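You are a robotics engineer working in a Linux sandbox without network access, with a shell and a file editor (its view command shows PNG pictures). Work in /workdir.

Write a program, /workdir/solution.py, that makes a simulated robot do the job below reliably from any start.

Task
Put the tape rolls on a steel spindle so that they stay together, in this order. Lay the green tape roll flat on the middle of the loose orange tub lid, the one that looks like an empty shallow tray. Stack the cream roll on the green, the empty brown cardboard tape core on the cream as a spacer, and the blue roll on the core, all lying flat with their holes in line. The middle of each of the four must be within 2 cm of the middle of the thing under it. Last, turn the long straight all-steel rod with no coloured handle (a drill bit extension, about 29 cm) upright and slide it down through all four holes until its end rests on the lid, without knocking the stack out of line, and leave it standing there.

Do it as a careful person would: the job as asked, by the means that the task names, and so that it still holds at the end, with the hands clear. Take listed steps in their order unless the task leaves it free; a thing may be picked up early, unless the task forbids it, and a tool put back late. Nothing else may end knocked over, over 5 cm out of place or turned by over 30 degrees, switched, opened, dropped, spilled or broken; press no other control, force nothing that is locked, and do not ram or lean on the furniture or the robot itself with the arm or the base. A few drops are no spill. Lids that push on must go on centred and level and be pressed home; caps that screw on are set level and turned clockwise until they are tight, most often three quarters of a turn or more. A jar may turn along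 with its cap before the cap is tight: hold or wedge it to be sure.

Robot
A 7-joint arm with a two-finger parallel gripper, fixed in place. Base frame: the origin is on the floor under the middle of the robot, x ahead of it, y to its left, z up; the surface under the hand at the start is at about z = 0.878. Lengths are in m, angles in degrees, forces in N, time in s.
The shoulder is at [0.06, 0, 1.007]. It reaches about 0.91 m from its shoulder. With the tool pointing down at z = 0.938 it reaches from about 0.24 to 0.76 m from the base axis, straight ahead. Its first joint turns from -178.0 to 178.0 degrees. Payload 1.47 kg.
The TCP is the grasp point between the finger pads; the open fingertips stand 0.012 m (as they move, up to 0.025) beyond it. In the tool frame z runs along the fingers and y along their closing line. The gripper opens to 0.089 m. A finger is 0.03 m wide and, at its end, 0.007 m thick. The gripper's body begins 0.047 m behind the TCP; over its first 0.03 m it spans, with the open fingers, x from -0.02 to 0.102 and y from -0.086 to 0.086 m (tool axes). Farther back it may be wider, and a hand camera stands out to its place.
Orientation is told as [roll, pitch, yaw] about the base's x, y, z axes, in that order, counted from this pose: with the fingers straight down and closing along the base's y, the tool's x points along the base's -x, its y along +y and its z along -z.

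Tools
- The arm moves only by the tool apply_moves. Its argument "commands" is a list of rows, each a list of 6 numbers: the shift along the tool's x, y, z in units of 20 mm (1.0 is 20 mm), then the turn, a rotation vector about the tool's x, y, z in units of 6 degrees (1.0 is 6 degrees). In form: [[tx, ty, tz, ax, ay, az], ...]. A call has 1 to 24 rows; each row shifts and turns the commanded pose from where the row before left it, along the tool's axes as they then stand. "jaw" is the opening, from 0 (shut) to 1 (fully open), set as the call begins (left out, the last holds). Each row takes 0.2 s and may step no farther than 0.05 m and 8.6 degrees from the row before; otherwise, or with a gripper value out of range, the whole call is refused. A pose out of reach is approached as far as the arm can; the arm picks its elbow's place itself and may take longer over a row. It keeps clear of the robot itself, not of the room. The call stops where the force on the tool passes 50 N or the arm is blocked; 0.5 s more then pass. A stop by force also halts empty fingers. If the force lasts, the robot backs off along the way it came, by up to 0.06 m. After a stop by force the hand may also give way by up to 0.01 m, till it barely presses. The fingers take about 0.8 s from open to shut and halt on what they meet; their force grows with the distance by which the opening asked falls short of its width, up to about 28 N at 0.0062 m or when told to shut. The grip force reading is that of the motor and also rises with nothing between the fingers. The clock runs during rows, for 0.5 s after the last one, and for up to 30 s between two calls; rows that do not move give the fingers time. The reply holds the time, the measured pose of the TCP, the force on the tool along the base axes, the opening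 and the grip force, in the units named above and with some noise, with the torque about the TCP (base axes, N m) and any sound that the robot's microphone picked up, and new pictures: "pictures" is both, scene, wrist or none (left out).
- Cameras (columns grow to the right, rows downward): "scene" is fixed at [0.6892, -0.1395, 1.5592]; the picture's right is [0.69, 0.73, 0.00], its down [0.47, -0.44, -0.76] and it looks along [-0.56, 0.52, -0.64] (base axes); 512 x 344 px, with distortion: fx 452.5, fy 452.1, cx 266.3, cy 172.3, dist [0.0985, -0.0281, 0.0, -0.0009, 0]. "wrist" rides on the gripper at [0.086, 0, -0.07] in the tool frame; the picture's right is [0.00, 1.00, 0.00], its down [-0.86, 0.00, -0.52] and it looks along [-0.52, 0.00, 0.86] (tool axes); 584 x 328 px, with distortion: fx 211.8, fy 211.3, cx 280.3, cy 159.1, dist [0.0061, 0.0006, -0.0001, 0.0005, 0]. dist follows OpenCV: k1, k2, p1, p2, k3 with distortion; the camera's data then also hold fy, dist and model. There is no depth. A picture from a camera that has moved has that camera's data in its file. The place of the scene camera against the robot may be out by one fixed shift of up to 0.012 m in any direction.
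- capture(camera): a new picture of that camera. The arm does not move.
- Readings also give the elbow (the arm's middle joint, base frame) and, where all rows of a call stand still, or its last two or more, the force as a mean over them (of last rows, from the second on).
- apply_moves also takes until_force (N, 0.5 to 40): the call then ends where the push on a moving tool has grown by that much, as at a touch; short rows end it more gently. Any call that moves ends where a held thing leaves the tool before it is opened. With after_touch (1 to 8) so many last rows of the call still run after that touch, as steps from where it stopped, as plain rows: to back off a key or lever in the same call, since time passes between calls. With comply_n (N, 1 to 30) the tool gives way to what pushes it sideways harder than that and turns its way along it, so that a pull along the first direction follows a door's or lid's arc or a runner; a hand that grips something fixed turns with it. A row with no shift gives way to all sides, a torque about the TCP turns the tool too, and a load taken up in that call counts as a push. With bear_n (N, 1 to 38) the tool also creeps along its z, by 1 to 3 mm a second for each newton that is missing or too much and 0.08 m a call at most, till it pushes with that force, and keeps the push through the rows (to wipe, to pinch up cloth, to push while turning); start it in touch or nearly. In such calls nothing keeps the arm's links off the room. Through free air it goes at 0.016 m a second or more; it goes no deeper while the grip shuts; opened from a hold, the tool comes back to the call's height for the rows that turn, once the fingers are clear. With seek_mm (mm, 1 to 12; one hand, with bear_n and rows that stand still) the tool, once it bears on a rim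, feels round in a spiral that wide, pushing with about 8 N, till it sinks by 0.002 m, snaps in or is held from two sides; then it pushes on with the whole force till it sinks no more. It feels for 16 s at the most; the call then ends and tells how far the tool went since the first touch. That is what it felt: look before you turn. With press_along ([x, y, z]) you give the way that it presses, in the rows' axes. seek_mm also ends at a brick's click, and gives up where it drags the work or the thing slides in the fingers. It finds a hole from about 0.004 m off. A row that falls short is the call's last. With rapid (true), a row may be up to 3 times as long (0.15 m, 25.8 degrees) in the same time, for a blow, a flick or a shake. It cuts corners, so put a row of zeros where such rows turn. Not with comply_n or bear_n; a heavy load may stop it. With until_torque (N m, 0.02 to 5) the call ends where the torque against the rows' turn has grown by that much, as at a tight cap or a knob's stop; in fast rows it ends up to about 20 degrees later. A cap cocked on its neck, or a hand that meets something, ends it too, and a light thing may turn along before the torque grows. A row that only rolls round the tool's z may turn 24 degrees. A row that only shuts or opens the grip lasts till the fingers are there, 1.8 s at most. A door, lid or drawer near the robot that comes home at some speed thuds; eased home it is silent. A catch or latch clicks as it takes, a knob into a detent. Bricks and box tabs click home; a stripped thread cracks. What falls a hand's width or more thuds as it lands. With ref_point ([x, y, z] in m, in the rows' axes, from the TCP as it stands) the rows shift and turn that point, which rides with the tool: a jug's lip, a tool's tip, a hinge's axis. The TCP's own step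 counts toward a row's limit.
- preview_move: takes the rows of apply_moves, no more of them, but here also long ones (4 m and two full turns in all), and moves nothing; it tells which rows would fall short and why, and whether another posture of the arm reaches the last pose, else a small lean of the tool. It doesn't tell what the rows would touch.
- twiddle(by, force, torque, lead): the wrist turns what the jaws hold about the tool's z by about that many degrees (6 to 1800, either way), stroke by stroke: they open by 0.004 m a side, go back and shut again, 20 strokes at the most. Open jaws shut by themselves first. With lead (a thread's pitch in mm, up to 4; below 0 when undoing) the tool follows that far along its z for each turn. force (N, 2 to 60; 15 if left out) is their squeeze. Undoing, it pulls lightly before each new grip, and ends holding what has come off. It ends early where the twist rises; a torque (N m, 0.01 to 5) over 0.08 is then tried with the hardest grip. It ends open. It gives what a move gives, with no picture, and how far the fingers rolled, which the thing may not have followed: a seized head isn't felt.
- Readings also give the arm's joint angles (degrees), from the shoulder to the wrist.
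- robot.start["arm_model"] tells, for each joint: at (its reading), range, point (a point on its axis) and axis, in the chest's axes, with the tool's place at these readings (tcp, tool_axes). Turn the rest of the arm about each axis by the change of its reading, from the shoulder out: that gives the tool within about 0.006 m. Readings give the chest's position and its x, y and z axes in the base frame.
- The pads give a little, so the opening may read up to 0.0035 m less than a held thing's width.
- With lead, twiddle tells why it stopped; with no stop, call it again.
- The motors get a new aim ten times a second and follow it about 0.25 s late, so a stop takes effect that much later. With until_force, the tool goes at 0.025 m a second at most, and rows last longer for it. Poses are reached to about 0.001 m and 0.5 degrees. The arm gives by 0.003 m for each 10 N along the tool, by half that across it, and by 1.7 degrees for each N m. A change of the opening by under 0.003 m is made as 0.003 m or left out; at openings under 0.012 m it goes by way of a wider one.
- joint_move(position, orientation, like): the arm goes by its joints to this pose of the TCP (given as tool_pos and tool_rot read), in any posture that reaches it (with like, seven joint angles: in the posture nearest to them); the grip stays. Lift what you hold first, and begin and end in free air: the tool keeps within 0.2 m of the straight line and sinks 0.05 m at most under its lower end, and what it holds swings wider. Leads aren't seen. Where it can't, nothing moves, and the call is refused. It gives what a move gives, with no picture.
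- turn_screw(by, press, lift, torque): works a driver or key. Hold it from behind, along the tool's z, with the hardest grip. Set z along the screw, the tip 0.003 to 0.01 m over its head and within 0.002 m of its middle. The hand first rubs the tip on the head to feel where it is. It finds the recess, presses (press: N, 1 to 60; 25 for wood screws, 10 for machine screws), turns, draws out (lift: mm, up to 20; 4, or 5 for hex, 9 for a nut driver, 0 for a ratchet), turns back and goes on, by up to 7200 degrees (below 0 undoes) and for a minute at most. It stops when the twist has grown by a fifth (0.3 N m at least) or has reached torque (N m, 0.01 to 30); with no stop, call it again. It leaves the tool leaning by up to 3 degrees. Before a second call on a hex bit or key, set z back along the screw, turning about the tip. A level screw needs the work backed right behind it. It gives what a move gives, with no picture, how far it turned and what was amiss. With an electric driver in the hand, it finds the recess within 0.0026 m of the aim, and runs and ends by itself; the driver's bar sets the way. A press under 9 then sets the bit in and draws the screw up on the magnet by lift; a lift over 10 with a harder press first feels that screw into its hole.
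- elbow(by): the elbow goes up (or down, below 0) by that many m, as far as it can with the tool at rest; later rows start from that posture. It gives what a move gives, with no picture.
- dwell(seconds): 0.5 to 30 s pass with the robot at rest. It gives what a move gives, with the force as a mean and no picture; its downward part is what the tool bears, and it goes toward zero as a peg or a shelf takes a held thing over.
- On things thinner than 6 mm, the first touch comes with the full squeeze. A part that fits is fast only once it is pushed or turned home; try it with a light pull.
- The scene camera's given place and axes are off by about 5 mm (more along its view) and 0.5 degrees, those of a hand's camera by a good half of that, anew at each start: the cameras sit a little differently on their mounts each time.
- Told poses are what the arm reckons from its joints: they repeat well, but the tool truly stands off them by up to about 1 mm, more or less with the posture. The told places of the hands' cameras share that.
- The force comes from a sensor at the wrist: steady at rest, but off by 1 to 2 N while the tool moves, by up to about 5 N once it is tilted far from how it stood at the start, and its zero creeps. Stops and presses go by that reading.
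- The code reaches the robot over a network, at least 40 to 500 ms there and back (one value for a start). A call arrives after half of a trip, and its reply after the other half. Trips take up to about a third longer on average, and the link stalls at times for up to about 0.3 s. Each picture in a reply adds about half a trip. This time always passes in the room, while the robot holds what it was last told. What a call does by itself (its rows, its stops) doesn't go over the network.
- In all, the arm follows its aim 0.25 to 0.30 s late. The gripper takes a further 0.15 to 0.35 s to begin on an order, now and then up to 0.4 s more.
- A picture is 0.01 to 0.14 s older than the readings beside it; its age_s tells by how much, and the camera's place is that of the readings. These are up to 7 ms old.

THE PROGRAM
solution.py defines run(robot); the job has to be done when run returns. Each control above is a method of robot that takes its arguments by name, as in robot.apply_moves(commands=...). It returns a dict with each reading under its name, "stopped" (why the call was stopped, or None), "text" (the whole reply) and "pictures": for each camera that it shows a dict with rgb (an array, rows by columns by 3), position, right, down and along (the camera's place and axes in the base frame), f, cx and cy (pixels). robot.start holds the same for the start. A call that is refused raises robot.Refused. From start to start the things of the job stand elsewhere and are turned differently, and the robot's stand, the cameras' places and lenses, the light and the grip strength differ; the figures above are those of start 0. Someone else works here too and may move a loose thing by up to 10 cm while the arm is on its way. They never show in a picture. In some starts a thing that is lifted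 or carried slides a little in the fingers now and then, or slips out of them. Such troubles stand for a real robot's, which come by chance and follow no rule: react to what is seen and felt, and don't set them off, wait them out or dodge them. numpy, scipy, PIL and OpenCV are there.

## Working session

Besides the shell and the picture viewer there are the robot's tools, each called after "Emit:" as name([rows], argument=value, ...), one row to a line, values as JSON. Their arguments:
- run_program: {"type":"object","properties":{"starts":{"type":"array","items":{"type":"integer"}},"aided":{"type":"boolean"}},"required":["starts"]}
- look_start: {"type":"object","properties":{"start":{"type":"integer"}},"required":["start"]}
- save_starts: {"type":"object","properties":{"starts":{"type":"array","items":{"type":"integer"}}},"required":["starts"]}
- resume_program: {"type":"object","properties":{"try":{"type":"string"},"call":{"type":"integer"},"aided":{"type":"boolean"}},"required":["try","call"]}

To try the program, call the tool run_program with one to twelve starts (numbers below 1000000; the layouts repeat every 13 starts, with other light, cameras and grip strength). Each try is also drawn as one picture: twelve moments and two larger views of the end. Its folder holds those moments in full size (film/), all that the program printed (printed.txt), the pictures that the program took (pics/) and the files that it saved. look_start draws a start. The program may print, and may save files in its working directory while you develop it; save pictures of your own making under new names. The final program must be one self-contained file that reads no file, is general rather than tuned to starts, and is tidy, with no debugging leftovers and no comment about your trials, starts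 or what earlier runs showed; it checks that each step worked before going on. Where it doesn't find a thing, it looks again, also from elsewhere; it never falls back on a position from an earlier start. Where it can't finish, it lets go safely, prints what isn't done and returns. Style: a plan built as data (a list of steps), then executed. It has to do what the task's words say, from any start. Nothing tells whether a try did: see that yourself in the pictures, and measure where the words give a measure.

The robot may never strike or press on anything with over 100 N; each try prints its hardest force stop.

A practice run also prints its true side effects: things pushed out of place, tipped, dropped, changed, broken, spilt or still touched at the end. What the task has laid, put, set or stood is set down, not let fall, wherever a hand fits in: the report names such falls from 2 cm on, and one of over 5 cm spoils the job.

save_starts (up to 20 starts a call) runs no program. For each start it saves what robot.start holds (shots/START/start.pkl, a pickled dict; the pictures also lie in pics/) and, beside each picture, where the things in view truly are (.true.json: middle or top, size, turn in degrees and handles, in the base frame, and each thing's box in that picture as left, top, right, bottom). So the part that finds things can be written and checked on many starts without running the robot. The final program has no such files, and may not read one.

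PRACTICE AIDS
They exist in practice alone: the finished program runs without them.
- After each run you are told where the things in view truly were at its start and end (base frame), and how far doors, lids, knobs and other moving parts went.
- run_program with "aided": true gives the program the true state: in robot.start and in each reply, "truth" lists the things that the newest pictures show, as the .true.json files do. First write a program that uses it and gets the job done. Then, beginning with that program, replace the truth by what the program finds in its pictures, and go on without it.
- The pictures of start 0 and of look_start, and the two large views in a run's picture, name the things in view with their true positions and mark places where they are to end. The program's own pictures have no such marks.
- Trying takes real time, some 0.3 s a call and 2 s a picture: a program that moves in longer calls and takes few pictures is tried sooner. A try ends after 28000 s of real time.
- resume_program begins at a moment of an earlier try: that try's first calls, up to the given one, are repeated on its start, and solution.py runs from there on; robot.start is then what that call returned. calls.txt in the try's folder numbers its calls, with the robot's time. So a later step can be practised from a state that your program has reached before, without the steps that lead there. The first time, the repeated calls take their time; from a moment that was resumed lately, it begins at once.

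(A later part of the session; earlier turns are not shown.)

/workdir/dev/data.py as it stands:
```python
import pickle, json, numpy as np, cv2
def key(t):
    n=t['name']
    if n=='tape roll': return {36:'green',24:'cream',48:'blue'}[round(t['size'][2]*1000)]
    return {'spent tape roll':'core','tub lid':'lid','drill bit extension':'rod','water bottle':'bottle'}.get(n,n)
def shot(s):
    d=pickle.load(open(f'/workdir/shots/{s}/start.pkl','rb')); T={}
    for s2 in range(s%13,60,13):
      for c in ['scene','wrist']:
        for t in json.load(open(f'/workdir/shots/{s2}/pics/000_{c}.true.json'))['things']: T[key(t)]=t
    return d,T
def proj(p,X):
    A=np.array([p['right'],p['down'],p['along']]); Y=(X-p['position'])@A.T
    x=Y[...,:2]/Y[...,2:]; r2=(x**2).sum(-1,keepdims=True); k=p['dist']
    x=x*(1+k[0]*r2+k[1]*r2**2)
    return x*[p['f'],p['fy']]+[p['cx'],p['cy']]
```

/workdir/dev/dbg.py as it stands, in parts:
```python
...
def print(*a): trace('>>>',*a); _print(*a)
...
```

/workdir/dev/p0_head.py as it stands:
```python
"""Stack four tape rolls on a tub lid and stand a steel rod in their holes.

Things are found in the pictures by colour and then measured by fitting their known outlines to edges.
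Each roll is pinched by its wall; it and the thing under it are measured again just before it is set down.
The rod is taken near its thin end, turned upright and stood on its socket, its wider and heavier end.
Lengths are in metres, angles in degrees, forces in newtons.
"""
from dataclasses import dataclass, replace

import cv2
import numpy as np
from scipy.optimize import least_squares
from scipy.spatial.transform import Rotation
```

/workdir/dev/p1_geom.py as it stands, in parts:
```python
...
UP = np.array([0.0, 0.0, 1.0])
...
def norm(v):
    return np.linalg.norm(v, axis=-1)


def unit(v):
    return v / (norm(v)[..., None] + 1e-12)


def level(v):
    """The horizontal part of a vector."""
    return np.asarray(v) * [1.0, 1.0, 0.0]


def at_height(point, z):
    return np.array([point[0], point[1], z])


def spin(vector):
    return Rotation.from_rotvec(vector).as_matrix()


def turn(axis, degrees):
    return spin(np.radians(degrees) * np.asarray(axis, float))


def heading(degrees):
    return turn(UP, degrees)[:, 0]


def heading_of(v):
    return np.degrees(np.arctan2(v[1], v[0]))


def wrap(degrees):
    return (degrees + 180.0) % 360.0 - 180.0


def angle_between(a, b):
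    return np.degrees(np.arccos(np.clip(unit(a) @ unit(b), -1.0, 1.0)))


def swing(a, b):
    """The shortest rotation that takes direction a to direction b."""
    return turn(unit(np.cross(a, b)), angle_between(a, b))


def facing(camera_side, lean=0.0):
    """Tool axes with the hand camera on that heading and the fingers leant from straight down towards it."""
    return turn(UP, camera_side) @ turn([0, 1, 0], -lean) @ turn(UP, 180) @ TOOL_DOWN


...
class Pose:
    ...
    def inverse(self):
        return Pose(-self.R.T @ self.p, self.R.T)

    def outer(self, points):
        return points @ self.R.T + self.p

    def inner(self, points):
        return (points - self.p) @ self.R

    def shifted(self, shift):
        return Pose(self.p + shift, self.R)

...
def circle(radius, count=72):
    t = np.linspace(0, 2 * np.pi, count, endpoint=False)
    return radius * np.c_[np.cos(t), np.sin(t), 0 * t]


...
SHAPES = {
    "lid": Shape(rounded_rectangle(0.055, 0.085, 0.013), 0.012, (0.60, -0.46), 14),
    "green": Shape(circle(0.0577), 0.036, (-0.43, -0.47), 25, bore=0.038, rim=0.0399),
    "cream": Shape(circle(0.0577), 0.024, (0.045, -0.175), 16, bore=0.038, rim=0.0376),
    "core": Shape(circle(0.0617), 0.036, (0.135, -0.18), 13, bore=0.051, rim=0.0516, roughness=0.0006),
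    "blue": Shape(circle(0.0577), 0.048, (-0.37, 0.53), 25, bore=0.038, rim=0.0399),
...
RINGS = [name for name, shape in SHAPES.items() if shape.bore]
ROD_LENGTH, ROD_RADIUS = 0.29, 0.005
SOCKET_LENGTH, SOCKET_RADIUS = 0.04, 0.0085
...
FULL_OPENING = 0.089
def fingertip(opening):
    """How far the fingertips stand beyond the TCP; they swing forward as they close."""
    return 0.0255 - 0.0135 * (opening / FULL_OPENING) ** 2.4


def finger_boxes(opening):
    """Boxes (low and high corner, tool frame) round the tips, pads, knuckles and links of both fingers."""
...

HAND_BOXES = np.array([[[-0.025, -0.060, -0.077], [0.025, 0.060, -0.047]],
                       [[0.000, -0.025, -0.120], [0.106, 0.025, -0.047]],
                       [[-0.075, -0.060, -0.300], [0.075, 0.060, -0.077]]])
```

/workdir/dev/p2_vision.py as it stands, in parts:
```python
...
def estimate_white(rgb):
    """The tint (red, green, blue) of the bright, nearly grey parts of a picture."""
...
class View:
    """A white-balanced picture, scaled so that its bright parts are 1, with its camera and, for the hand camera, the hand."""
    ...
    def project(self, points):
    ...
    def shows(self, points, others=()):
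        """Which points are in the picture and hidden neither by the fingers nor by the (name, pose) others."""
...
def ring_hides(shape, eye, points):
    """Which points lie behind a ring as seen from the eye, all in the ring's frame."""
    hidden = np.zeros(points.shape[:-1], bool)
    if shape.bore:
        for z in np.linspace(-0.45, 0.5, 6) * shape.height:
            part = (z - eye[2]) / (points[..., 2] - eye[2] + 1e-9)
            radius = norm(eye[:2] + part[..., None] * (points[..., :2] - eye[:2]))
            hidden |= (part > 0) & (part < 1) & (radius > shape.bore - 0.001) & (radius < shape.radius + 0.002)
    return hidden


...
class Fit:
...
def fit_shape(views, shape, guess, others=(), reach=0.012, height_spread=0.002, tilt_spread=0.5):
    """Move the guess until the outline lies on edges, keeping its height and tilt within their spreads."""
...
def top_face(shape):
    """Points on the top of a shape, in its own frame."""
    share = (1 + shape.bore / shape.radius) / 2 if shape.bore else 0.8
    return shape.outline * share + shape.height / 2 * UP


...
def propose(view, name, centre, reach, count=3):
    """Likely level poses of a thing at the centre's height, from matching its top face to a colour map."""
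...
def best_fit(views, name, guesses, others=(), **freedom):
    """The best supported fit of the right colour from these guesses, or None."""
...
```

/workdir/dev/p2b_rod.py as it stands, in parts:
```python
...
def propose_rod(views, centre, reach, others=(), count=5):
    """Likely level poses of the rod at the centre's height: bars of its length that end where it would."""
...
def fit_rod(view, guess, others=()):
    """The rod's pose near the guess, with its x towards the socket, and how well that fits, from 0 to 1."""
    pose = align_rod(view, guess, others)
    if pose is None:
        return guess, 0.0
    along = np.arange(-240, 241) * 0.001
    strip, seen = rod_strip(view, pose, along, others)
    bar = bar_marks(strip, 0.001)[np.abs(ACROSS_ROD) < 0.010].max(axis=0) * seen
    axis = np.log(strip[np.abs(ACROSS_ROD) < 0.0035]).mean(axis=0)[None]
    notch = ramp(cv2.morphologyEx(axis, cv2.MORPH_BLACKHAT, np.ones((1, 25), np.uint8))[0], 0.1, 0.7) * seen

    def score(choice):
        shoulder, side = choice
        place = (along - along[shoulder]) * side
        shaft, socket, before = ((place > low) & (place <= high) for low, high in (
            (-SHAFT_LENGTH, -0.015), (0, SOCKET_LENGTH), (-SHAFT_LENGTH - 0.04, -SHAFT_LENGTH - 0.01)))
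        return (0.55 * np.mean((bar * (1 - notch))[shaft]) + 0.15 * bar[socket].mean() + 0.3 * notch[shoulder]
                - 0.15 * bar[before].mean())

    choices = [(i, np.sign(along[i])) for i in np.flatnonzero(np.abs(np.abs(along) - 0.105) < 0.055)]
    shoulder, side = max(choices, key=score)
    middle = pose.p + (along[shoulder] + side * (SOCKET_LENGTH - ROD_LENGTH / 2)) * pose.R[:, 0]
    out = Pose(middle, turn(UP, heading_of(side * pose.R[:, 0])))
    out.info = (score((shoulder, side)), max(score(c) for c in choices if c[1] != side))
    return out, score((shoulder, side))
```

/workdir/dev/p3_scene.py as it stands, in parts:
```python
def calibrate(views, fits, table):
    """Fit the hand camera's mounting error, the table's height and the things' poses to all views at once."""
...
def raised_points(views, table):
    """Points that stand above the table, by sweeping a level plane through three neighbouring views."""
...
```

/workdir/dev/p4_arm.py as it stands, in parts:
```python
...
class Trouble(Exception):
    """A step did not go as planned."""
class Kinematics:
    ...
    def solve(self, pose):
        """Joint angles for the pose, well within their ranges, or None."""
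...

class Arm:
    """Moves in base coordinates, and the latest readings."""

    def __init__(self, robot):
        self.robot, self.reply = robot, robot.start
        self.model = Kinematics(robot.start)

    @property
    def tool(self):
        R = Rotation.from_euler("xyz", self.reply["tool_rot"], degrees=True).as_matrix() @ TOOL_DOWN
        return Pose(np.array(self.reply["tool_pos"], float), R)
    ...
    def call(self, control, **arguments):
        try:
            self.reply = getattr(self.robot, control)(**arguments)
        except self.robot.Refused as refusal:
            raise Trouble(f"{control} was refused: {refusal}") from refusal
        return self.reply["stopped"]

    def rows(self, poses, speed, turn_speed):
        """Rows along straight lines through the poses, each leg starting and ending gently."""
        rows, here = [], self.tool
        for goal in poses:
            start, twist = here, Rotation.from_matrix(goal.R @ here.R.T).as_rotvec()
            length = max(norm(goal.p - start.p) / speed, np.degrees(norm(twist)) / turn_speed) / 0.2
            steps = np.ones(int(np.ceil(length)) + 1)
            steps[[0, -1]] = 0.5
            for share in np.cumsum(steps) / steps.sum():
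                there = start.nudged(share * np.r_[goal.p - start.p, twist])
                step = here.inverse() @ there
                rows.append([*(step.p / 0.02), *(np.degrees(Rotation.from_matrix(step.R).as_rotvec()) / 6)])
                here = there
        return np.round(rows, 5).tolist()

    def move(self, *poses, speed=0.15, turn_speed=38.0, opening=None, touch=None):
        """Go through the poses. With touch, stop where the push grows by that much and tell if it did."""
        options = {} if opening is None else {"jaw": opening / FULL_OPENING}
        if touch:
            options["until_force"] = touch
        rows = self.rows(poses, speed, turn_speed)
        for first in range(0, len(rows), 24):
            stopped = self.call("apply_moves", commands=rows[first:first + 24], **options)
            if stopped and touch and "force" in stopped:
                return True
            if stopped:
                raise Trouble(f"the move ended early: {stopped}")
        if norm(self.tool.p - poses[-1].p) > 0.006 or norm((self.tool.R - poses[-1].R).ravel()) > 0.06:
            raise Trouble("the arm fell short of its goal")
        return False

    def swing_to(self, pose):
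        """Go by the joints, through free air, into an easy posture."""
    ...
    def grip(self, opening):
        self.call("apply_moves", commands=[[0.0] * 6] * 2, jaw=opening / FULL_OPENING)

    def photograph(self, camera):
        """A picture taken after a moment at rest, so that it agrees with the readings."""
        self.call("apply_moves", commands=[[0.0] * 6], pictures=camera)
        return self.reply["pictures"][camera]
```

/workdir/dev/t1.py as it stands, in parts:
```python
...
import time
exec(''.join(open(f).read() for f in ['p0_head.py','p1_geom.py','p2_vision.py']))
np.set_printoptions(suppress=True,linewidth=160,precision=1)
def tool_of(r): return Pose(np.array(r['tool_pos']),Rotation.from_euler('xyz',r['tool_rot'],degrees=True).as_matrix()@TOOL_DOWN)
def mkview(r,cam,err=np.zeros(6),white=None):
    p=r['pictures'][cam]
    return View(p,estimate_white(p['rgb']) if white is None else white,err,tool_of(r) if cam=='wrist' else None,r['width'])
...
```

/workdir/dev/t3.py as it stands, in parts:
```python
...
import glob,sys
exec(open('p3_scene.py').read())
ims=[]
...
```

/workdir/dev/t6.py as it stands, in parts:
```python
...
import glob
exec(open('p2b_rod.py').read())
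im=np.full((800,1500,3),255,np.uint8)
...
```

```bash
cd /workdir/dev; cat > t7.py <<'E'
from t1 import *
L=pickle.load(open('/workdir/runs/002_start0/log.pkl','rb'))
white=estimate_white(L[5][2]['pictures']['wrist']['rgb'])
T={}
for i,(tag,what,r) in enumerate(L):
    for t in r.get('truth') or []: T[key(t)]=t
    if not r.get('pictures') or i>100: continue
    v=mkview(r,'wrist',white=white); o=[]
    for n in SHAPES:
        if n not in T: continue
        g=Pose(np.array(T[n]['centre']),turn(UP,T[n]['yaw']))
        O=[(m,Pose(np.array(T[m]['centre']),np.eye(3))) for m in RINGS if m!=n and m in T]
        f=fit_shape([v],SHAPES[n],g,O,height_spread=0.02,tilt_spread=12)
        if f.count>40 and (n==tag or n=='lid' or tag=='survey'and i==5): o.append('%s %s tilt %.1f/%d sup %.2f n %d'%(n,(f.pose.p-g.p)*1000,f.pose.tilt,T[n]['tilt'],f.support,f.count))
    print(i,tag,r['tool_pos'][2],r['width'],' | '.join(o))
E
python t7.py; grep -n "stop\|force" /workdir/runs/002_start0/printed.txt | cut -c1-260 | head
```

```text
0  1.127 0.0887 lid [-1.1 -2.  -2. ] tilt 2.3/0 sup 1.00 n 96
3 survey 1.2334 0.0887 lid [-2.   0.5 -1.3] tilt 0.8/0 sup 1.00 n 96
5 survey 1.2331 0.0887 lid [-0.  -0.  -0.7] tilt 0.3/0 sup 1.00 n 96 | green [ 0.7 -0.5  0.3] tilt 1.3/0 sup 0.98 n 101 | cream [-0.5  0.3  0.4] tilt 0.2/0 sup 0.96 n 138 | core [ 1.   0.4 -2.3] tilt 0.6/0 sup 0.95 n 137 | blue [-0.1  1.3 -1.1] tilt 0.6/0 sup 0.98 n 126
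7 survey 1.2333 0.0887 lid [-0.2 -2.6 -0.2] tilt 0.1/0 sup 1.00 n 96
10 green 1.2009 0.0499 lid [-1.1 -0.1 -2.3] tilt 1.6/0 sup 1.00 n 71 | green [ 0.3  0.  -1.4] tilt 1.6/0 sup 1.00 n 144
12 green 0.992 0.0499 lid [-2.2  0.6 -3.2] tilt 0.4/0 sup 1.00 n 63 | green [ 1.3  1.  -0.3] tilt 0.4/0 sup 1.00 n 126
15 green 0.9317 0.0499 green [ 1.5  1.1 -0.1] tilt 0.4/0 sup 1.00 n 109
17 green 0.9317 0.0217 green [ 0.2  1.2 -1.5] tilt 1.2/0 sup 0.99 n 94
19 green 0.9726 0.0217 lid [-2.6  0.4 -3. ] tilt 0.4/0 sup 1.00 n 63 | green [-0.4  1.  -1.8] tilt 1.2/0 sup 0.98 n 92
21 green 0.9725 0.0217 lid [ 1.6  1.  -1.5] tilt 0.7/0 sup 0.98 n 51 | green [ 0.1  0.6 -2. ] tilt 1.1/0 sup 0.93 n 87
23 green 0.9505 0.0217 green [ 0.5  0.7 -2. ] tilt 1.1/0 sup 0.96 n 90
25 green 0.9431 0.0217 green [-0.3  0.3 -1.3] tilt 1.0/0 sup 0.97 n 91
27 green 0.9431 0.0499 lid [ 1.9  1.2 -1.6] tilt 2.5/0 sup 1.00 n 42 | green [0.7 1.3 0.1] tilt 0.3/0 sup 1.00 n 111
29 green 1.0029 0.0499 lid [ 1.4  1.1 -1.6] tilt 2.1/0 sup 1.00 n 49 | green [0.6 1.  0.1] tilt 0.2/0 sup 1.00 n 125
32 cream 1.2002 0.0499 lid [ 1.4  0.7 -0.9] tilt 1.8/0 sup 0.96 n 68 | cream [ 0.1  0.4 -0.7] tilt 0.6/0 sup 1.00 n 144
34 cream 0.9855 0.0499 lid [ 2.9 -0.3 -1.4] tilt 0.9/0 sup 0.96 n 49 | cream [ 0.9  1.  -0.1] tilt 0.3/0 sup 0.96 n 121
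37 cream 0.9599 0.0499 lid [ 2.6 -0.1 -0.9] tilt 0.9/0 sup 0.96 n 50 | cream [ 1.   1.3 -0.1] tilt 0.3/0 sup 1.00 n 120
39 cream 0.9606 0.0 cream [ 1.2  1.5 -0.1] tilt 0.4/0 sup 0.97 n 101
41 cream 1.0376 0.0 lid [0.4 0.7 2.3] tilt 3.7/0 sup 0.93 n 41 | cream [0.7 1.  0.3] tilt 0.3/0 sup 0.98 n 139
43 cream 1.1152 0.0 lid [ 0.5  0.4 -0.2] tilt 0.5/0 sup 0.95 n 69 | cream [0.6 0.6 0.1] tilt 0.2/0 sup 0.99 n 129
45 cream 1.1721 0.0 lid [-2.   1.5 -2.6] tilt 2.3/0 sup 0.93 n 64 | cream [ 0.   0.3 -0.2] tilt 0.2/0 sup 0.90 n 112
47 cream 1.1471 0.0 lid [-2.   1.4 -2.9] tilt 2.2/0 sup 0.96 n 65 | cream [ 0.2  0.3 -0.3] tilt 0.5/0 sup 0.91 n 95
49 cream 1.1471 0.0505 lid [-2.   1.3 -2.8] tilt 2.3/0 sup 0.96 n 65 | cream [ 0.   0.3 -0.4] tilt 0.4/0 sup 0.91 n 95
51 cream 1.2071 0.0505 lid [-1.6  1.3 -2.6] tilt 2.6/0 sup 0.89 n 66 | cream [-0.2  0.2 -0.6] tilt 0.3/0 sup 0.92 n 115
54 core 1.2002 0.0505 lid [-1.1  1.  -0.2] tilt 1.1/0 sup 0.93 n 56 | core [-0.9  2.  -2.7] tilt 0.2/0 sup 0.97 n 140
56 core 0.9927 0.0505 lid [-2.   1.3  1.2] tilt 2.3/0 sup 1.00 n 41 | core [-0.7  2.5 -0.7] tilt 0.4/0 sup 0.98 n 124
59 core 0.9322 0.0505 core [-0.6  2.4 -0.6] tilt 0.3/0 sup 0.99 n 108
61 core 0.9321 0.0124 core [-0.5  1.9 -0.5] tilt 0.3/0 sup 0.99 n 95
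63 core 1.0323 0.0124 lid [-1.9  0.9  0.6] tilt 1.5/0 sup 1.00 n 44 | core [-0.9  2.5 -0.6] tilt 0.5/1 sup 0.98 n 95
65 core 1.0336 0.0124 core [-1.3  1.9 -0.1] tilt 0.3/0 sup 0.97 n 93
67 core 1.0112 0.0124 core [-1.5  2.6 -0. ] tilt 0.5/0 sup 0.94 n 89
69 core 0.9867 0.0124 core [-1.1  2.  -0.4] tilt 0.4/0 sup 0.97 n 93
71 core 0.9867 0.0505 core [-1.5  2.7 -0.2] tilt 10.2/10 sup 1.00 n 116
73 core 1.0464 0.0505 core [-1.3  2.4 -0.4] tilt 10.3/10 sup 0.98 n 123
76 blue 1.1979 0.0505 blue [-1.6  2.  -1.6] tilt 1.5/0 sup 0.98 n 141
78 blue 1.0019 0.0505 blue [-1.8  2.3 -1. ] tilt 0.4/0 sup 1.00 n 125
81 blue 0.9422 0.0505 blue [-1.7  2.3 -0.7] tilt 0.3/0 sup 1.00 n 110
83 blue 0.9424 0.0232 blue [-0.8 -0.3 -2.9] tilt 1.2/0 sup 0.84 n 79
85 blue 1.0793 0.0232 blue [-0.5 -0.6 -2.2] tilt 1.3/0 sup 0.84 n 80
87 blue 1.0793 0.0232 blue [-0.5 -0.6 -2.7] tilt 1.8/1 sup 0.81 n 77
89 blue 1.0573 0.0232 blue [-0.2 -0.7 -2.3] tilt 1.3/0 sup 0.81 n 77
91 blue 1.0329 0.0232 blue [-0.2 -0.5 -3. ] tilt 1.8/1 sup 0.81 n 77
93 blue 1.0328 0.0499 blue [-1.6  2.   0.1] tilt 11.4/11 sup 1.00 n 112
95 blue 1.0925 0.0499 lid [-1.8  0.9 -1.7] tilt 3.1/0 sup 0.95 n 41
98 rod 1.2502 0.0499 
100 rod 1.0224 0.04 
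12:        ['mean force: [-0.29, -0.38, 0.19]', "joints allow a turn about the tool's z of: [270.0, -80.0]"]
16:        ['mean force: [-0.34, -0.23, -0.09]', "joints allow a turn about the tool's z of: [170.0, -180.0]"]
20:        ['mean force: [0.08, -0.31, 0.12]', "joints allow a turn about the tool's z of: [80.0, -270.0]"]
26:        ['mean force: [-0.16, -0.12, 0.05]', "joints allow a turn about the tool's z of: [180.0, -230.0]"]
30:        ['mean force: [-0.12, -0.11, -0.21]', "joints allow a turn about the tool's z of: [160.0, -240.0]"]
36:        ['mean force: [0.01, -0.15, 0.05]', "joints allow a turn about the tool's z of: [190.0, -220.0]"]
38:        ['mean force: [0.07, 0.09, 0.1]', "joints allow a turn about the tool's z of: [190.0, -220.0]"]
40:        ['mean force: [-0.13, 0.39, 0.09]', "joints allow a turn about the tool's z of: [190.0, -220.0]"]
45:        ['mean force: [-0.06, -0.09, -1.69]', "joints allow a turn about the tool's z of: [170.0, -230.0]"]
50:        ['mean force: [-0.03, -0.36, -1.51]', "joints allow a turn about the tool's z of: [130.0, -190.0]"]
```

```bash
cd /workdir/dev; cat > t7.py <<'E'
from t1 import *
np.set_printoptions(precision=3)
for s in range(13):
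    d,T=shot(s); c=np.array(T['rod']['centre']); u=heading(T['rod']['yaw']+90); n=np.cross(UP,u); l=np.array(T['lid']['centre'])
    tool=tool_of(d); p=d['pictures']['wrist']
    print(s,'lid',l[:2],'lat %.3f ax %.3f'%((l-c)@n,(l-c)@u),'rodyaw',T['rod']['yaw'],'cam',tool.inner(np.array(p['position'])),np.array(p['along'])@tool.R,round(p['f']),p['rgb'].shape)
L=pickle.load(open('/workdir/runs/002_start0/log.pkl','rb'))
ims=[]
for i in [15,59,104,106,122,124]:
    r=L[i][2]; v=mkview(r,'scene'); tool=tool_of(r); im=cv2.resize(r['pictures']['scene']['rgb'],None,fx=2,fy=2,interpolation=cv2.INTER_CUBIC)[...,::-1].copy()
    for lo,hi in np.concatenate([finger_boxes(r['width']),HAND_BOXES]):
        C=np.array([[x,y,z] for x in(lo[0],hi[0]) for y in(lo[1],hi[1]) for z in(lo[2],hi[2])]); px=(v.project(tool.outer(C))*2+.5).astype(int)
        for a in range(8):
            for b in(1,2,4):
                if not a&b: cv2.line(im,tuple(px[a]),tuple(px[a|b]),(0,255,255),1)
    c=(v.project(tool.outer(np.array([0,0,-0.07])))*2).astype(int); x=np.clip(c[0]-250,0,1024-500); y=np.clip(c[1]-230,0,688-460)
    ims.append(im[y:y+460,x:x+500])
cv2.imwrite('/workdir/v/a.png',np.vstack([np.hstack(ims[:3]),np.hstack(ims[3:])]))
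E
python t7.py
```

```text
0 lid [0.233 0.29 ] lat 0.130 ax -0.118 rodyaw 22.0 cam [ 0.087 -0.001 -0.07 ] [-0.517  0.     0.856] 212 (328, 584, 3)
1 lid [0.269 0.325] lat 0.129 ax -0.119 rodyaw 22.0 cam [ 0.085  0.    -0.069] [-0.517 -0.     0.856] 212 (328, 584, 3)
2 lid [0.304 0.28 ] lat 0.179 ax -0.148 rodyaw 22.0 cam [ 0.086  0.    -0.07 ] [-0.518 -0.001  0.856] 212 (328, 584, 3)
3 lid [0.304 0.361] lat 0.130 ax -0.118 rodyaw 22.0 cam [ 0.086  0.001 -0.069] [-0.517  0.002  0.856] 212 (328, 584, 3)
4 lid [0.339 0.325] lat 0.130 ax -0.119 rodyaw 22.0 cam [ 0.087  0.    -0.07 ] [-0.516  0.001  0.856] 212 (328, 584, 3)
5 lid [0.339 0.325] lat 0.130 ax -0.119 rodyaw 22.0 cam [ 0.086 -0.    -0.069] [-0.517 -0.     0.856] 212 (328, 584, 3)
6 lid [0.304 0.29 ] lat 0.130 ax -0.118 rodyaw 22.0 cam [ 0.087 -0.001 -0.069] [-0.518 -0.001  0.856] 212 (328, 584, 3)
7 lid [0.304 0.219] lat 0.129 ax -0.119 rodyaw 22.0 cam [ 0.086  0.    -0.07 ] [-0.517 -0.002  0.856] 212 (328, 584, 3)
8 lid [0.191 0.272] lat 0.175 ax -0.119 rodyaw 22.0 cam [ 0.086  0.001 -0.07 ] [-0.518 -0.     0.856] 212 (328, 584, 3)
9 lid [0.204 0.272] lat 0.163 ax -0.124 rodyaw 22.0 cam [ 0.086  0.001 -0.069] [-0.518  0.002  0.856] 212 (328, 584, 3)
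10 lid [0.307 0.204] lat 0.178 ax -0.153 rodyaw 22.0 cam [ 0.086 -0.001 -0.07 ] [-0.517  0.     0.856] 212 (328, 584, 3)
11 lid [0.304 0.29 ] lat 0.130 ax -0.118 rodyaw 22.0 cam [ 0.087  0.001 -0.069] [-0.516 -0.     0.857] 212 (328, 584, 3)
12 lid [0.339 0.255] lat 0.130 ax -0.118 rodyaw 22.0 cam [ 0.086  0.001 -0.069] [-0.518 -0.     0.855] 212 (328, 584, 3)
```

View /workdir/v/a.png

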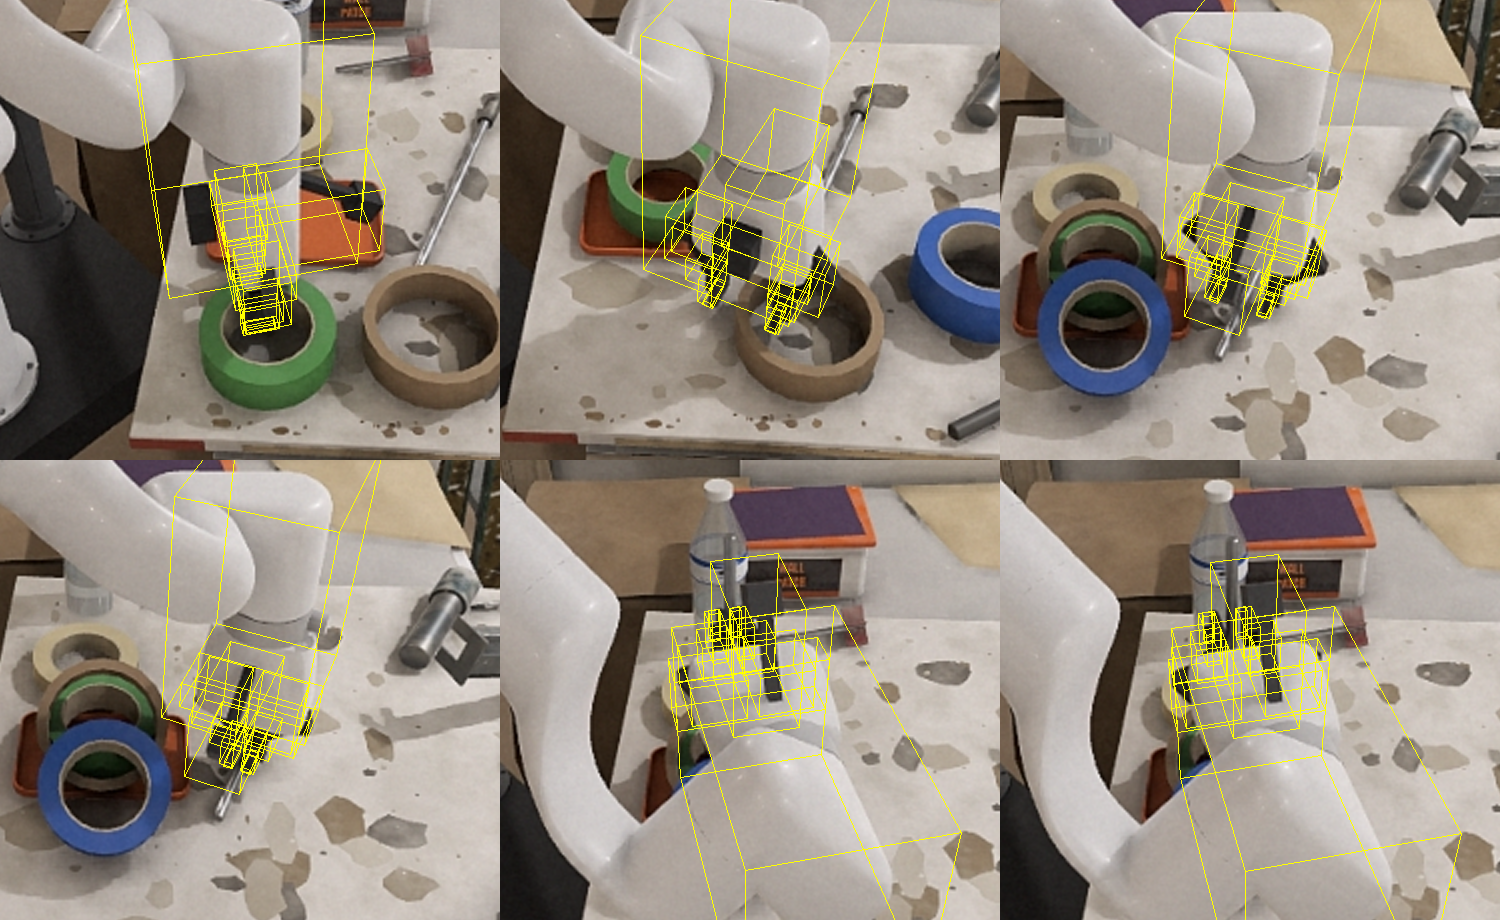

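```bash
cd /workdir/dev; python - <<'E'
s=open('p1_geom.py').read()
s=s[:s.index('HAND_BOXES =')]
s+='''HAND_BOXES = np.array([[[-0.025, -0.055, -0.077], [0.025, 0.055, -0.047]],       # palm
                       [[-0.038, -0.055, -0.150], [0.038, 0.055, -0.077]],       # body
                       [[-0.068, -0.025, -0.150], [-0.038, 0.025, -0.070]],      # connector
                       [[0.025, -0.025, -0.130], [0.106, 0.025, -0.047]],        # camera
                       [[-0.046, -0.046, -0.300], [0.046, 0.046, -0.150]]])      # wrist


def box_points(boxes, spacing=0.008):
    """Points on the faces of boxes."""
    points = []
    for low, high in boxes:
        axes = [np.linspace(a, b, int(np.ceil((b - a) / spacing)) + 1) for a, b in zip(low, high)]
        grid = np.stack(np.meshgrid(*axes), axis=-1).reshape(-1, 3)
        points.append(grid[np.any((grid == low) | (grid == high), axis=1)])
    return np.vstack(points)


def hand_points(opening):
    return box_points([*finger_boxes(opening), *HAND_BOXES])


def body_points(name):
    """Points all over the top and bottom of a thing, in its own frame."""
    if name == "rod":
        end, thin, thick = ROD_LENGTH / 2, ROD_RADIUS, SOCKET_RADIUS
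        return box_points([[[-end, -thin, -thin], [end, thin, thin]],
                           [[end - SOCKET_LENGTH, -thick, -thick], [end, thick, thick]]], 0.004)
    shape = SHAPES[name]
    face = np.vstack([shape.outline * share for share in np.arange(1, shape.bore / shape.radius - 0.01, -0.055)])
    return np.vstack([face + shape.height / 2 * UP, face - shape.height / 2 * UP])


class Relief:
    """A map of how high things stand, seen from above."""
    STEP = 0.003

    def __init__(self, points, floor):
        self.corner = points[:, :2].min(axis=0) - 0.1
        cells = self.cells(points)
        self.heights = np.full(cells.max(axis=0) + 34, floor, np.float32)
        np.maximum.at(self.heights, tuple(cells.T), points[:, 2])
        self.widened = {}

    def cells(self, points):
        return np.round((points[:, :2] - self.corner) / self.STEP).astype(int)

    def headroom(self, points, margin):
        """By how much the points clear everything that lies within the margin of them sideways."""
        if margin not in self.widened:
            size = 2 * round(margin / self.STEP) + 1
            self.widened[margin] = cv2.dilate(self.heights, cv2.getStructuringElement(cv2.MORPH_ELLIPSE, (size, size)))
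        cells = np.clip(self.cells(points), 0, np.array(self.heights.shape) - 1)
        return np.min(points[:, 2] - self.widened[margin][tuple(cells.T)])

    def clearance(self, points, limit):
        """The widest sideways margin, up to the limit, that the points keep from everything as high as they are."""
        kept = 0.0
        for margin in (0.003, 0.006, 0.009, 0.012, 0.015, 0.018, 0.024, 0.03, 0.039, 0.048, 0.06):
            if margin > limit or self.headroom(points, margin) < 0.001:
                break
            kept = margin
        return kept

'''
open('p1_geom.py','w').write(s)

s=open('p2_vision.py').read()
s=s.replace('''            hidden |= (part > 0) & (part < 1) & (radius > shape.bore - 0.001) & (radius < shape.radius + 0.002)''',
'''            hidden |= (points[..., 2] < z - 0.004) & (z < eye[2]) & (radius > shape.bore - 0.001) & (
                radius < shape.radius + 0.002)''')
open('p2_vision.py','w').write(s)

s=open('p2b_rod.py').read()
s=s[:s.index('    out = Pose(middle')]+'''    return Pose(middle, turn(UP, heading_of(side * pose.R[:, 0]))), score((shoulder, side))
'''
open('p2b_rod.py','w').write(s)

s=open('p3_scene.py').read()
s='\n\n# ---------------------------------------------------------------- measuring the bench\n\n'+s
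open('p3_scene.py','w').write(s.rstrip()+'\n\n')

s=open('p4_arm.py').read()
s=s.replace('''

class Arm:''','''
    def within_reach(self, pose):
        """The pose, drawn in towards the robot as far as it takes to reach it."""
        inward = -heading(self.bearing(pose.p))
        for distance in np.arange(0, 0.3, 0.02):
            if self.solve(pose.shifted(distance * inward)) is not None:
                return pose.shifted(distance * inward)
        raise Trouble("a pose is out of reach")

    def between(self, start, goal):
        """Poses along a straight line, turning the way round that the wrist's range allows."""
        side = self.bearing(start.p) + self.twist(start)
        change = wrap(self.bearing(goal.p) - self.bearing(start.p)) + self.twist(goal) - self.twist(start)
        upright = turn(UP, -side) @ start.R
        lean = Rotation.from_matrix(turn(UP, -side - change) @ goal.R @ upright.T).as_rotvec()
        count = int(max(norm(goal.p - start.p) / 0.015, abs(change) / 5, np.degrees(norm(lean)) / 5)) + 2
        return [Pose(start.p + share * (goal.p - start.p), turn(UP, side + share * change) @ spin(share * lean) @ upright)
                for share in np.linspace(0, 1, count)]


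class Arm:''')
a=s.index('    def rows(self'); b=s.index('    def move(self')
s=s[:a]+'''    def rows(self, poses, speed, turn_speed):
        """Rows along straight lines through the poses, starting and ending gently."""
        path = [self.tool, *poses]
        turns = Rotation.from_matrix([pose.R for pose in path])
        places = np.array([pose.p for pose in path])
        legs = np.maximum(norm(np.diff(places, axis=0)) / speed,
                          np.degrees((turns[1:] * turns[:-1].inv()).magnitude()) / turn_speed)
        clock = np.r_[0, np.cumsum(legs + 1e-6)]
        steps = np.ones(int(np.ceil(clock[-1] / 0.2)) + 1)
        steps[[0, -1]] = 0.5
        times = np.minimum(clock[-1] * np.cumsum(steps) / steps.sum(), clock[-1])
        rows, here = [], path[0]
        for time, R in zip(times, Slerp(clock, turns)(times).as_matrix()):
            there = Pose(np.array([np.interp(time, clock, column) for column in places.T]), R)
            step, here = here.inverse() @ there, there
            rows.append([*(step.p / 0.02), *(np.degrees(Rotation.from_matrix(step.R).as_rotvec()) / 6)])
        return np.round(rows, 5).tolist()

'''+s[b:]
open('p4_arm.py','w').write(s.rstrip()+'\n\n')
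s=open('p0_head.py').read()
s=s.replace("from dataclasses import dataclass, replace\n","from collections import Counter\nfrom dataclasses import dataclass\n").replace("from scipy.spatial.transform import Rotation","from scipy.spatial import cKDTree\nfrom scipy.spatial.transform import Rotation, Slerp")
open('p0_head.py','w').write(s)
E
cat > p5_bench.py <<'E'

# ---------------------------------------------------------------- what is known of the bench

COUNTER = 0.878               # about how high the surface under the hand is
TALL, TALLEST = 0.075, 0.22   # what shows above the first height may go on unseen, like clear plastic, to the second


class Bench:
    """Where the things are, as far as is known, and the looks that keep this up to date."""

    def __init__(self, arm):
        self.arm = arm
        picture = arm.reply["pictures"]["wrist"]
        self.eye = arm.tool.inner(np.array(picture["position"], float))
        self.whites = [estimate_white(picture["rgb"])]
        self.mount_error = np.zeros(6)
        self.unsure_way = None    # the way in which pictures tell the camera's place badly, until a touch has told it
        self.table = COUNTER
        self.middle = at_height(arm.tool.p, COUNTER)
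        self.clutter = None       # points of everything that is no part of the job
        self.poses, self.homes, self.lost = {}, {}, set()
        self.held, self.in_hand = None, None
        self.rod_set = self.rod_seen = False

    def rings(self, but=None):
        return [(name, self.poses[name]) for name in RINGS if name != but and name not in self.lost]

    def top(self, name):
        return self.poses[name].p + SHAPES[name].height / 2 * UP

    def lying_on(self, name):
        """The rings that lie on a thing, wholly or in part, the highest first."""
        if name in self.lost or name not in self.poses:
            return []
        under = self.poses[name].outer(body_points(name))
        above = [other for other, pose in self.rings(but=name)
                 if other != self.held and pose.p[2] > under[:, 2].max()
                 and norm(level(under - pose.p)).min() < SHAPES[other].radius - 0.005]
        return sorted(above, key=lambda other: -self.poses[other].p[2])

    def relief(self, floor, but=None):
        """Everything that the hand must keep off, the robot's own column included."""
        column = at_height(self.arm.model.points[0], 1.5) + np.vstack([circle(r, 200) for r in (0.04, 0.08, 0.11)])
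        things = [pose.outer(body_points(name)) for name, pose in self.poses.items() if name not in (but, self.held)]
        return Relief(np.vstack([self.clutter, column, *things]), floor)

    def forget_clutter(self, name, pose):
        """Take the points that belong to a thing of the job out of the clutter."""
        if name == "rod":
            local = np.abs(pose.inner(self.clutter))
            own = np.all(local < [ROD_LENGTH / 2 + 0.012, 0.02, 0.03], axis=1)
        else:
            shape, local = SHAPES[name], pose.inner(self.clutter)
            inside = norm(local[:, :2]) < shape.radius + 0.014 if shape.bore else np.all(
                np.abs(local[:, :2]) < shape.outline.max(axis=0)[:2] + 0.014, axis=1)
            own = inside & (local[:, 2] < shape.height / 2 + 0.02)
        self.clutter = self.clutter[~own]

    def felt_table(self, height):
        """Bring all heights into line with a touch of the table."""
        rise = height - self.table
        self.table, self.clutter = height, self.clutter + rise * UP
        for poses in (self.poses, self.homes):
            poses.update({name: pose.shifted(rise * UP) for name, pose in poses.items()})
        self.mount_error[:3] += rise * self.unsure_way
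        self.unsure_way = None

    def look(self):
        picture = self.arm.photograph("wrist")
        if self.clutter is None:
            self.whites.append(estimate_white(picture["rgb"]))
        if self.held:
            self.poses[self.held] = self.arm.tool @ self.in_hand
        return View(picture, np.median(self.whites, axis=0), self.mount_error, self.arm.tool, self.arm.opening)

    def viewpoint(self, point, camera_side, lean, distance, off_tool=30):
        """A pose from which the camera sees the point, that many degrees off the way that the fingers point."""
        R = facing(camera_side, lean)
        return self.arm.model.within_reach(
            Pose(point - R @ (self.eye + distance * turn([0, 1, 0], -off_tool)[:, 2]), R))

    def overviews(self):
        """Poses that show much of the bench, the most telling first."""
        base = self.arm.model.points[0]
        for aside, twists in ((0, (90, 0, -90)), (30, (-90, 90)), (-30, (90, -90)), (60, (-90,)), (-60, (90,))):
            point = base + turn(UP, aside) @ (at_height(self.middle, self.table) - base)
            for twist in twists:
                yield self.viewpoint(point, self.arm.model.bearing(point) + twist, 15, 0.455)

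    def guesses(self, name, view, reach):
        """Poses to fit a thing from: the last known, then level ones nearby at any likely height, then tilted ones."""
        last, half = self.poses[name], SHAPES[name].height / 2
        yield last
        floors = [self.table] + [self.top(other)[2] for other, _ in self.rings(but=name) if name != "lid"]
        flat = []
        for z in sorted({round(floor + half, 2) for floor in floors} | {round(last.p[2], 2)}):
            flat += propose(view, name, at_height(last.p, z), reach, count=2)
        yield from flat
        if name != "lid":
            for pose in flat:
                for side in range(0, 360, 90):
                    yield Pose(pose.p + 0.012 * UP, turn(heading(side), 20))

    def measure(self, name, view, reach=0.15):
        """Find the lid or a ring in the view, at or within reach of its last place. Tell if it was found."""
        freedom = dict(height_spread=0.03, tilt_spread=20) if name != "lid" else dict(height_spread=0.008)
        fit = best_fit([view], name, self.guesses(name, view, reach), self.rings(but=name), **freedom)
        if fit:
            pose = fit.pose
            self.poses[name] = pose if pose.tilt > 2.5 else Pose(pose.p, turn(UP, heading_of(pose.R[:, 0])))
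            self.lost.discard(name)
        return fit is not None

    def still_there(self, name, view):
        """Whether what shows of a thing's outline is where it was; None if too little of it shows."""
        pose = self.poses[name]
        fit = fit_shape([view], SHAPES[name], pose, self.rings(but=name), reach=0.006, height_spread=0.004)
        if fit.edges[0].expected < 16:
            return None
        return fit.support > 0.5 and norm(fit.pose.p - pose.p) < 0.006

    def notice_changes(self, view, but=None):
        """Follow any uncovered thing that is in full view but no longer where it was."""
        for name, shape in SHAPES.items():
            if name in (but, self.held) or name in self.lost or self.lying_on(name):
                continue
            shown = view.shows(self.poses[name].outer(top_face(shape)), self.rings(but=name)).mean()
            if shown > 0.7 and self.still_there(name, view) is False:
                self.measure(name, view)

    def measure_held_ring(self, view):
        """Measure how the ring sits in the fingers, where it may have slid or swung."""
        name, tool, pad = self.held, self.arm.tool, np.array([0, 0, 0.012])
        swings = [turn([0, 1, 0], angle) for angle in (0, 12, -12, 25, -25)]
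        guesses = (tool @ Pose(pad - R @ pad + slide, R) @ self.in_hand for R in swings
                   for slide in ([0, 0, 0], [0, 0, 0.01], [0.012, 0, 0], [-0.012, 0, 0]))
        fit = best_fit([view], name, guesses, height_spread=0.03, tilt_spread=20)
        if fit is None:
            raise Trouble(f"the {name} ring is not seen in the fingers")
        self.poses[name], self.in_hand = fit.pose, tool.inverse() @ fit.pose

    def measure_covered(self, view):
        """Measure the things under other rings by what shows of their sides, from the top down."""
        for name in sorted(SHAPES, key=lambda name: -self.poses[name].p[2]):
            above = self.lying_on(name)
            if above and name != self.held:
                last = self.poses[name]
                guesses = [last, Pose(at_height(self.poses[above[-1]].p, last.p[2]), last.R)]
                guesses += [last.shifted(0.02 * heading(side)) for side in range(0, 360, 60)]
                fits = (fit_shape([view], SHAPES[name], guess, self.rings(but=name)) for guess in guesses)
                fit = next((fit for fit in fits if fit.support > 0.7 and fit.count >= 20), None)
                if fit and norm(fit.pose.p - last.p) > 0.005:
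                    self.poses[name] = fit.pose

E
cat > p6_moves.py <<'E'

# ---------------------------------------------------------------- getting about

MARGIN = 0.018                # kept round and under the hand and its load on the way
TOUCH = 3.0


def arch(heights):
    """The lowest line without hollows that lies nowhere under these evenly spaced heights."""
    corners = [0]
    while corners[-1] < len(heights) - 1:
        rises = heights[corners[-1] + 1:] - heights[corners[-1]]
        corners.append(corners[-1] + 1 + int(np.argmax(rises / np.arange(1, len(rises) + 1))))
    return np.interp(np.arange(len(heights)), corners, heights[corners])


def moving_points(bench, opening):
    """Points of the hand and what it holds, in the tool frame."""
    load = [bench.in_hand.outer(body_points(bench.held))] if bench.held else []
    return np.vstack([hand_points(opening), *load])


def lifted(pose, points, relief):
    """The pose, raised as far as it takes for the points to keep their margin."""
    return pose.shifted(max(0.0, MARGIN - relief.headroom(pose.outer(points), MARGIN)) * UP)


def travel(bench, goal, opening=None):
    """Go up, across and down to the goal, over everything in between and no higher than that takes."""
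    arm = bench.arm
    points, relief = moving_points(bench, max(arm.opening, opening or 0.0)), bench.relief(bench.table)
    path = arm.model.between(arm.tool, goal)
    needed = np.array([lifted(pose, points, relief).p[2] for pose in path])
    path = [Pose(at_height(pose.p, z), pose.R) for pose, z in zip(path, arch(needed))]
    if any(arm.model.solve(pose) is None for pose in path[3::4] + path[-1:]):
        raise Trouble("the way is out of reach")
    speed = 0.12 if bench.held else 0.17
    if path[0].p[2] > arm.tool.p[2] + 0.002:
        arm.move(path[0], speed=speed)
    arm.move(*path[1:], speed=speed, opening=opening)
    if path[-1].p[2] > goal.p[2] + 0.002:
        arm.move(goal, speed=0.08)


def go_and_look(bench, pose):
    """Look from the pose, or from above it if something stands there."""
    opening = None if bench.held else FULL_OPENING
    travel(bench, lifted(pose, moving_points(bench, FULL_OPENING), bench.relief(bench.table)), opening)
    return bench.look()


def backed(pose, distance):
    """The pose drawn back along the fingers."""
    return pose.shifted(-distance * pose.R[:, 2])


def easiest(bench, options, stages):
    """Of the (cost, pose) options, the cheapest pose for which the arm reaches all of stages(pose), or None."""
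    for _, pose in sorted(options, key=lambda option: option[0]):
        if all(bench.arm.model.solve(stage) is not None for stage in stages(pose)):
            return pose
    return None


def awkwardness(bench, pose):
    """A small cost, like a lack of clearance in metres, for turning the wrist far and for reaching far."""
    model = bench.arm.model
    twist = model.twist(pose)
    return (2e-5 * abs(twist - model.twist(bench.arm.tool)) + 4e-4 * max(0.0, abs(twist) - 130)
            + 0.3 * max(0.0, norm(level(pose.p - model.points[0])) - 0.6))


def room(relief, pose, opening):
    """The clearance of the fingers and, wanting more, of the hand's body at a pose; 0 if either has none."""
    fingers = relief.clearance(pose.outer(box_points(finger_boxes(opening))), 0.018)
    body = relief.clearance(pose.outer(BODY_POINTS), 0.06)
    return fingers + 0.4 * body if fingers >= 0.006 and body >= 0.009 else 0.0


# ---------------------------------------------------------------- surveying and searching

def sighting(view, name, centre, reach):
    """The best fit of a thing lying flat at about the centre's height, within reach of it, or None."""
    centre = centre + SHAPES[name].height / 2 * UP
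    return best_fit([view], name, propose(view, name, centre, reach), height_spread=0.04)


def agreeing(fits):
    """The largest group of fits that put a thing in the same place, joined into one."""
    groups = [[other for other in fits if norm(other.pose.p - fit.pose.p) < 0.02] for fit in reversed(fits)]
    group = max(groups, key=len)
    return Fit(group[0].pose, [edges for fit in group for edges in fit.edges])


def survey(bench):
    """Find the lid and the rings, the table's height, what else stands about and how the hand camera sits."""
    arm = bench.arm
    scene = arm.photograph("scene")
    first = [View(scene, estimate_white(scene["rgb"]), np.zeros(6)), bench.look()]
    seen = [sighting(view, name, bench.middle, 0.55) for view in first for name in SHAPES]
    places = np.array([fit.pose.p for fit in seen if fit] or [bench.middle])
    bench.middle = at_height((places.min(axis=0) + places.max(axis=0)) / 2, bench.table)
    arm.move(arm.model.within_reach(Pose(at_height(arm.tool.p, max(arm.tool.p[2], COUNTER + 0.38)), arm.tool.R)),
             opening=FULL_OPENING)
    stations, fits = [], {name: [] for name in SHAPES}
    for pose in bench.overviews():
        arm.swing_to(pose)
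        stations.append([bench.look()])
        inward = -heading(arm.model.bearing(pose.p))
        for way in (inward, turn(UP, 70) @ inward):
            arm.move(pose.shifted(0.05 * way))
            stations[-1].append(bench.look())
        for name in SHAPES:
            fits[name] += filter(None, (sighting(view, name, bench.middle, 0.55) for view in stations[-1]))
        if len(stations) >= 3 and all(len(found) >= 2 for found in fits.values()):
            break
    missing = [name for name, found in fits.items() if not found]
    if missing:
        raise Trouble(f"not found: {', '.join(missing)}")
    joined = {name: agreeing(found) for name, found in fits.items()}
    table = np.median([fit.pose.p[2] - SHAPES[name].height / 2 for name, fit in joined.items()])
    bench.mount_error, bench.table, bench.poses = calibrate(sum(stations, []), joined, table)
    bench.unsure_way = UP @ stations[0][0].camera.R
    bench.homes = dict(bench.poses)
    bench.clutter = np.vstack([raised_points(views, bench.table) for views in stations])
    for name, found in fits.items():
        for pose in [bench.poses[name]] + [f.pose for f in found if norm(f.pose.p - bench.poses[name].p) > 0.02]:
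            bench.forget_clutter(name, pose)
    tall = bench.clutter[:, 2] > bench.table + TALL
    points = bench.clutter[tall]
    points = points[cKDTree(points).query_ball_point(points, 0.02, return_length=True) >= 10]
    points[:, 2] = np.maximum(points[:, 2], bench.table + TALLEST)
    bench.clutter = np.vstack([bench.clutter[~tall], points])


def surveyed(bench):
    return bench.clutter is not None


def search(bench, name):
    """Look for the lid or a ring from one high place after another."""
    for pose in bench.overviews():
        view = go_and_look(bench, pose)
        found = bench.measure(name, view, reach=0.55)
        bench.notice_changes(view, but=name)
        if found:
            return
    raise Trouble(f"the {name} one is not found")


def remeasure(bench, name, view):
    """Measure a thing that the hand has come to. Tell if it is still about where the hand was sent."""
    before = bench.poses[name]
    if not bench.measure(name, view):
        bench.lost.add(name)
        raise Trouble(f"the {name} one is no longer here")
    bench.notice_changes(view, but=name)
    after = bench.poses[name]
    if norm(after.p - before.p) > 0.012 or angle_between(after.R[:, 2], before.R[:, 2]) > 8:
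        raise Trouble(f"the {name} one is not where it was")


def inspect_stack(bench):
    """Look at the lid and what lies on it from the side and above, and measure all of it."""
    point = bench.top("lid") + 0.07 * UP
    relief, bearing = bench.relief(bench.table), bench.arm.model.bearing(point)
    poses = [bench.viewpoint(point, bearing + twist, 62, 0.32, 22) for twist in (90, -90)]
    points = moving_points(bench, FULL_OPENING)
    view = go_and_look(bench, min(poses, key=lambda pose: lifted(pose, points, relief).p[2] + awkwardness(bench, pose)))
    bench.notice_changes(view)
    bench.measure_covered(view)
    return view

E
cat > p7_task.py <<'E'

# ---------------------------------------------------------------- taking and leaving things

def grip_width(name):
    """How far apart the flat pads stand on the rod or on a ring's wall."""
    if name == "rod":
        return 2 * ROD_RADIUS
    return SHAPES[name].radius - np.sqrt(SHAPES[name].bore ** 2 - 0.015 ** 2)


def loose_opening(name):
    return grip_width(name) + (0.026 if name == "rod" else 0.019)


def holding(bench):
    """Whether the fingers stand as far apart as the held thing is thick."""
    return abs(bench.arm.opening - grip_width(bench.held)) < 0.0055


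def feel_for_table(bench, pose):
    """Go down from the pose until the fingertips touch the table, and tell how high it is."""
    arm = bench.arm
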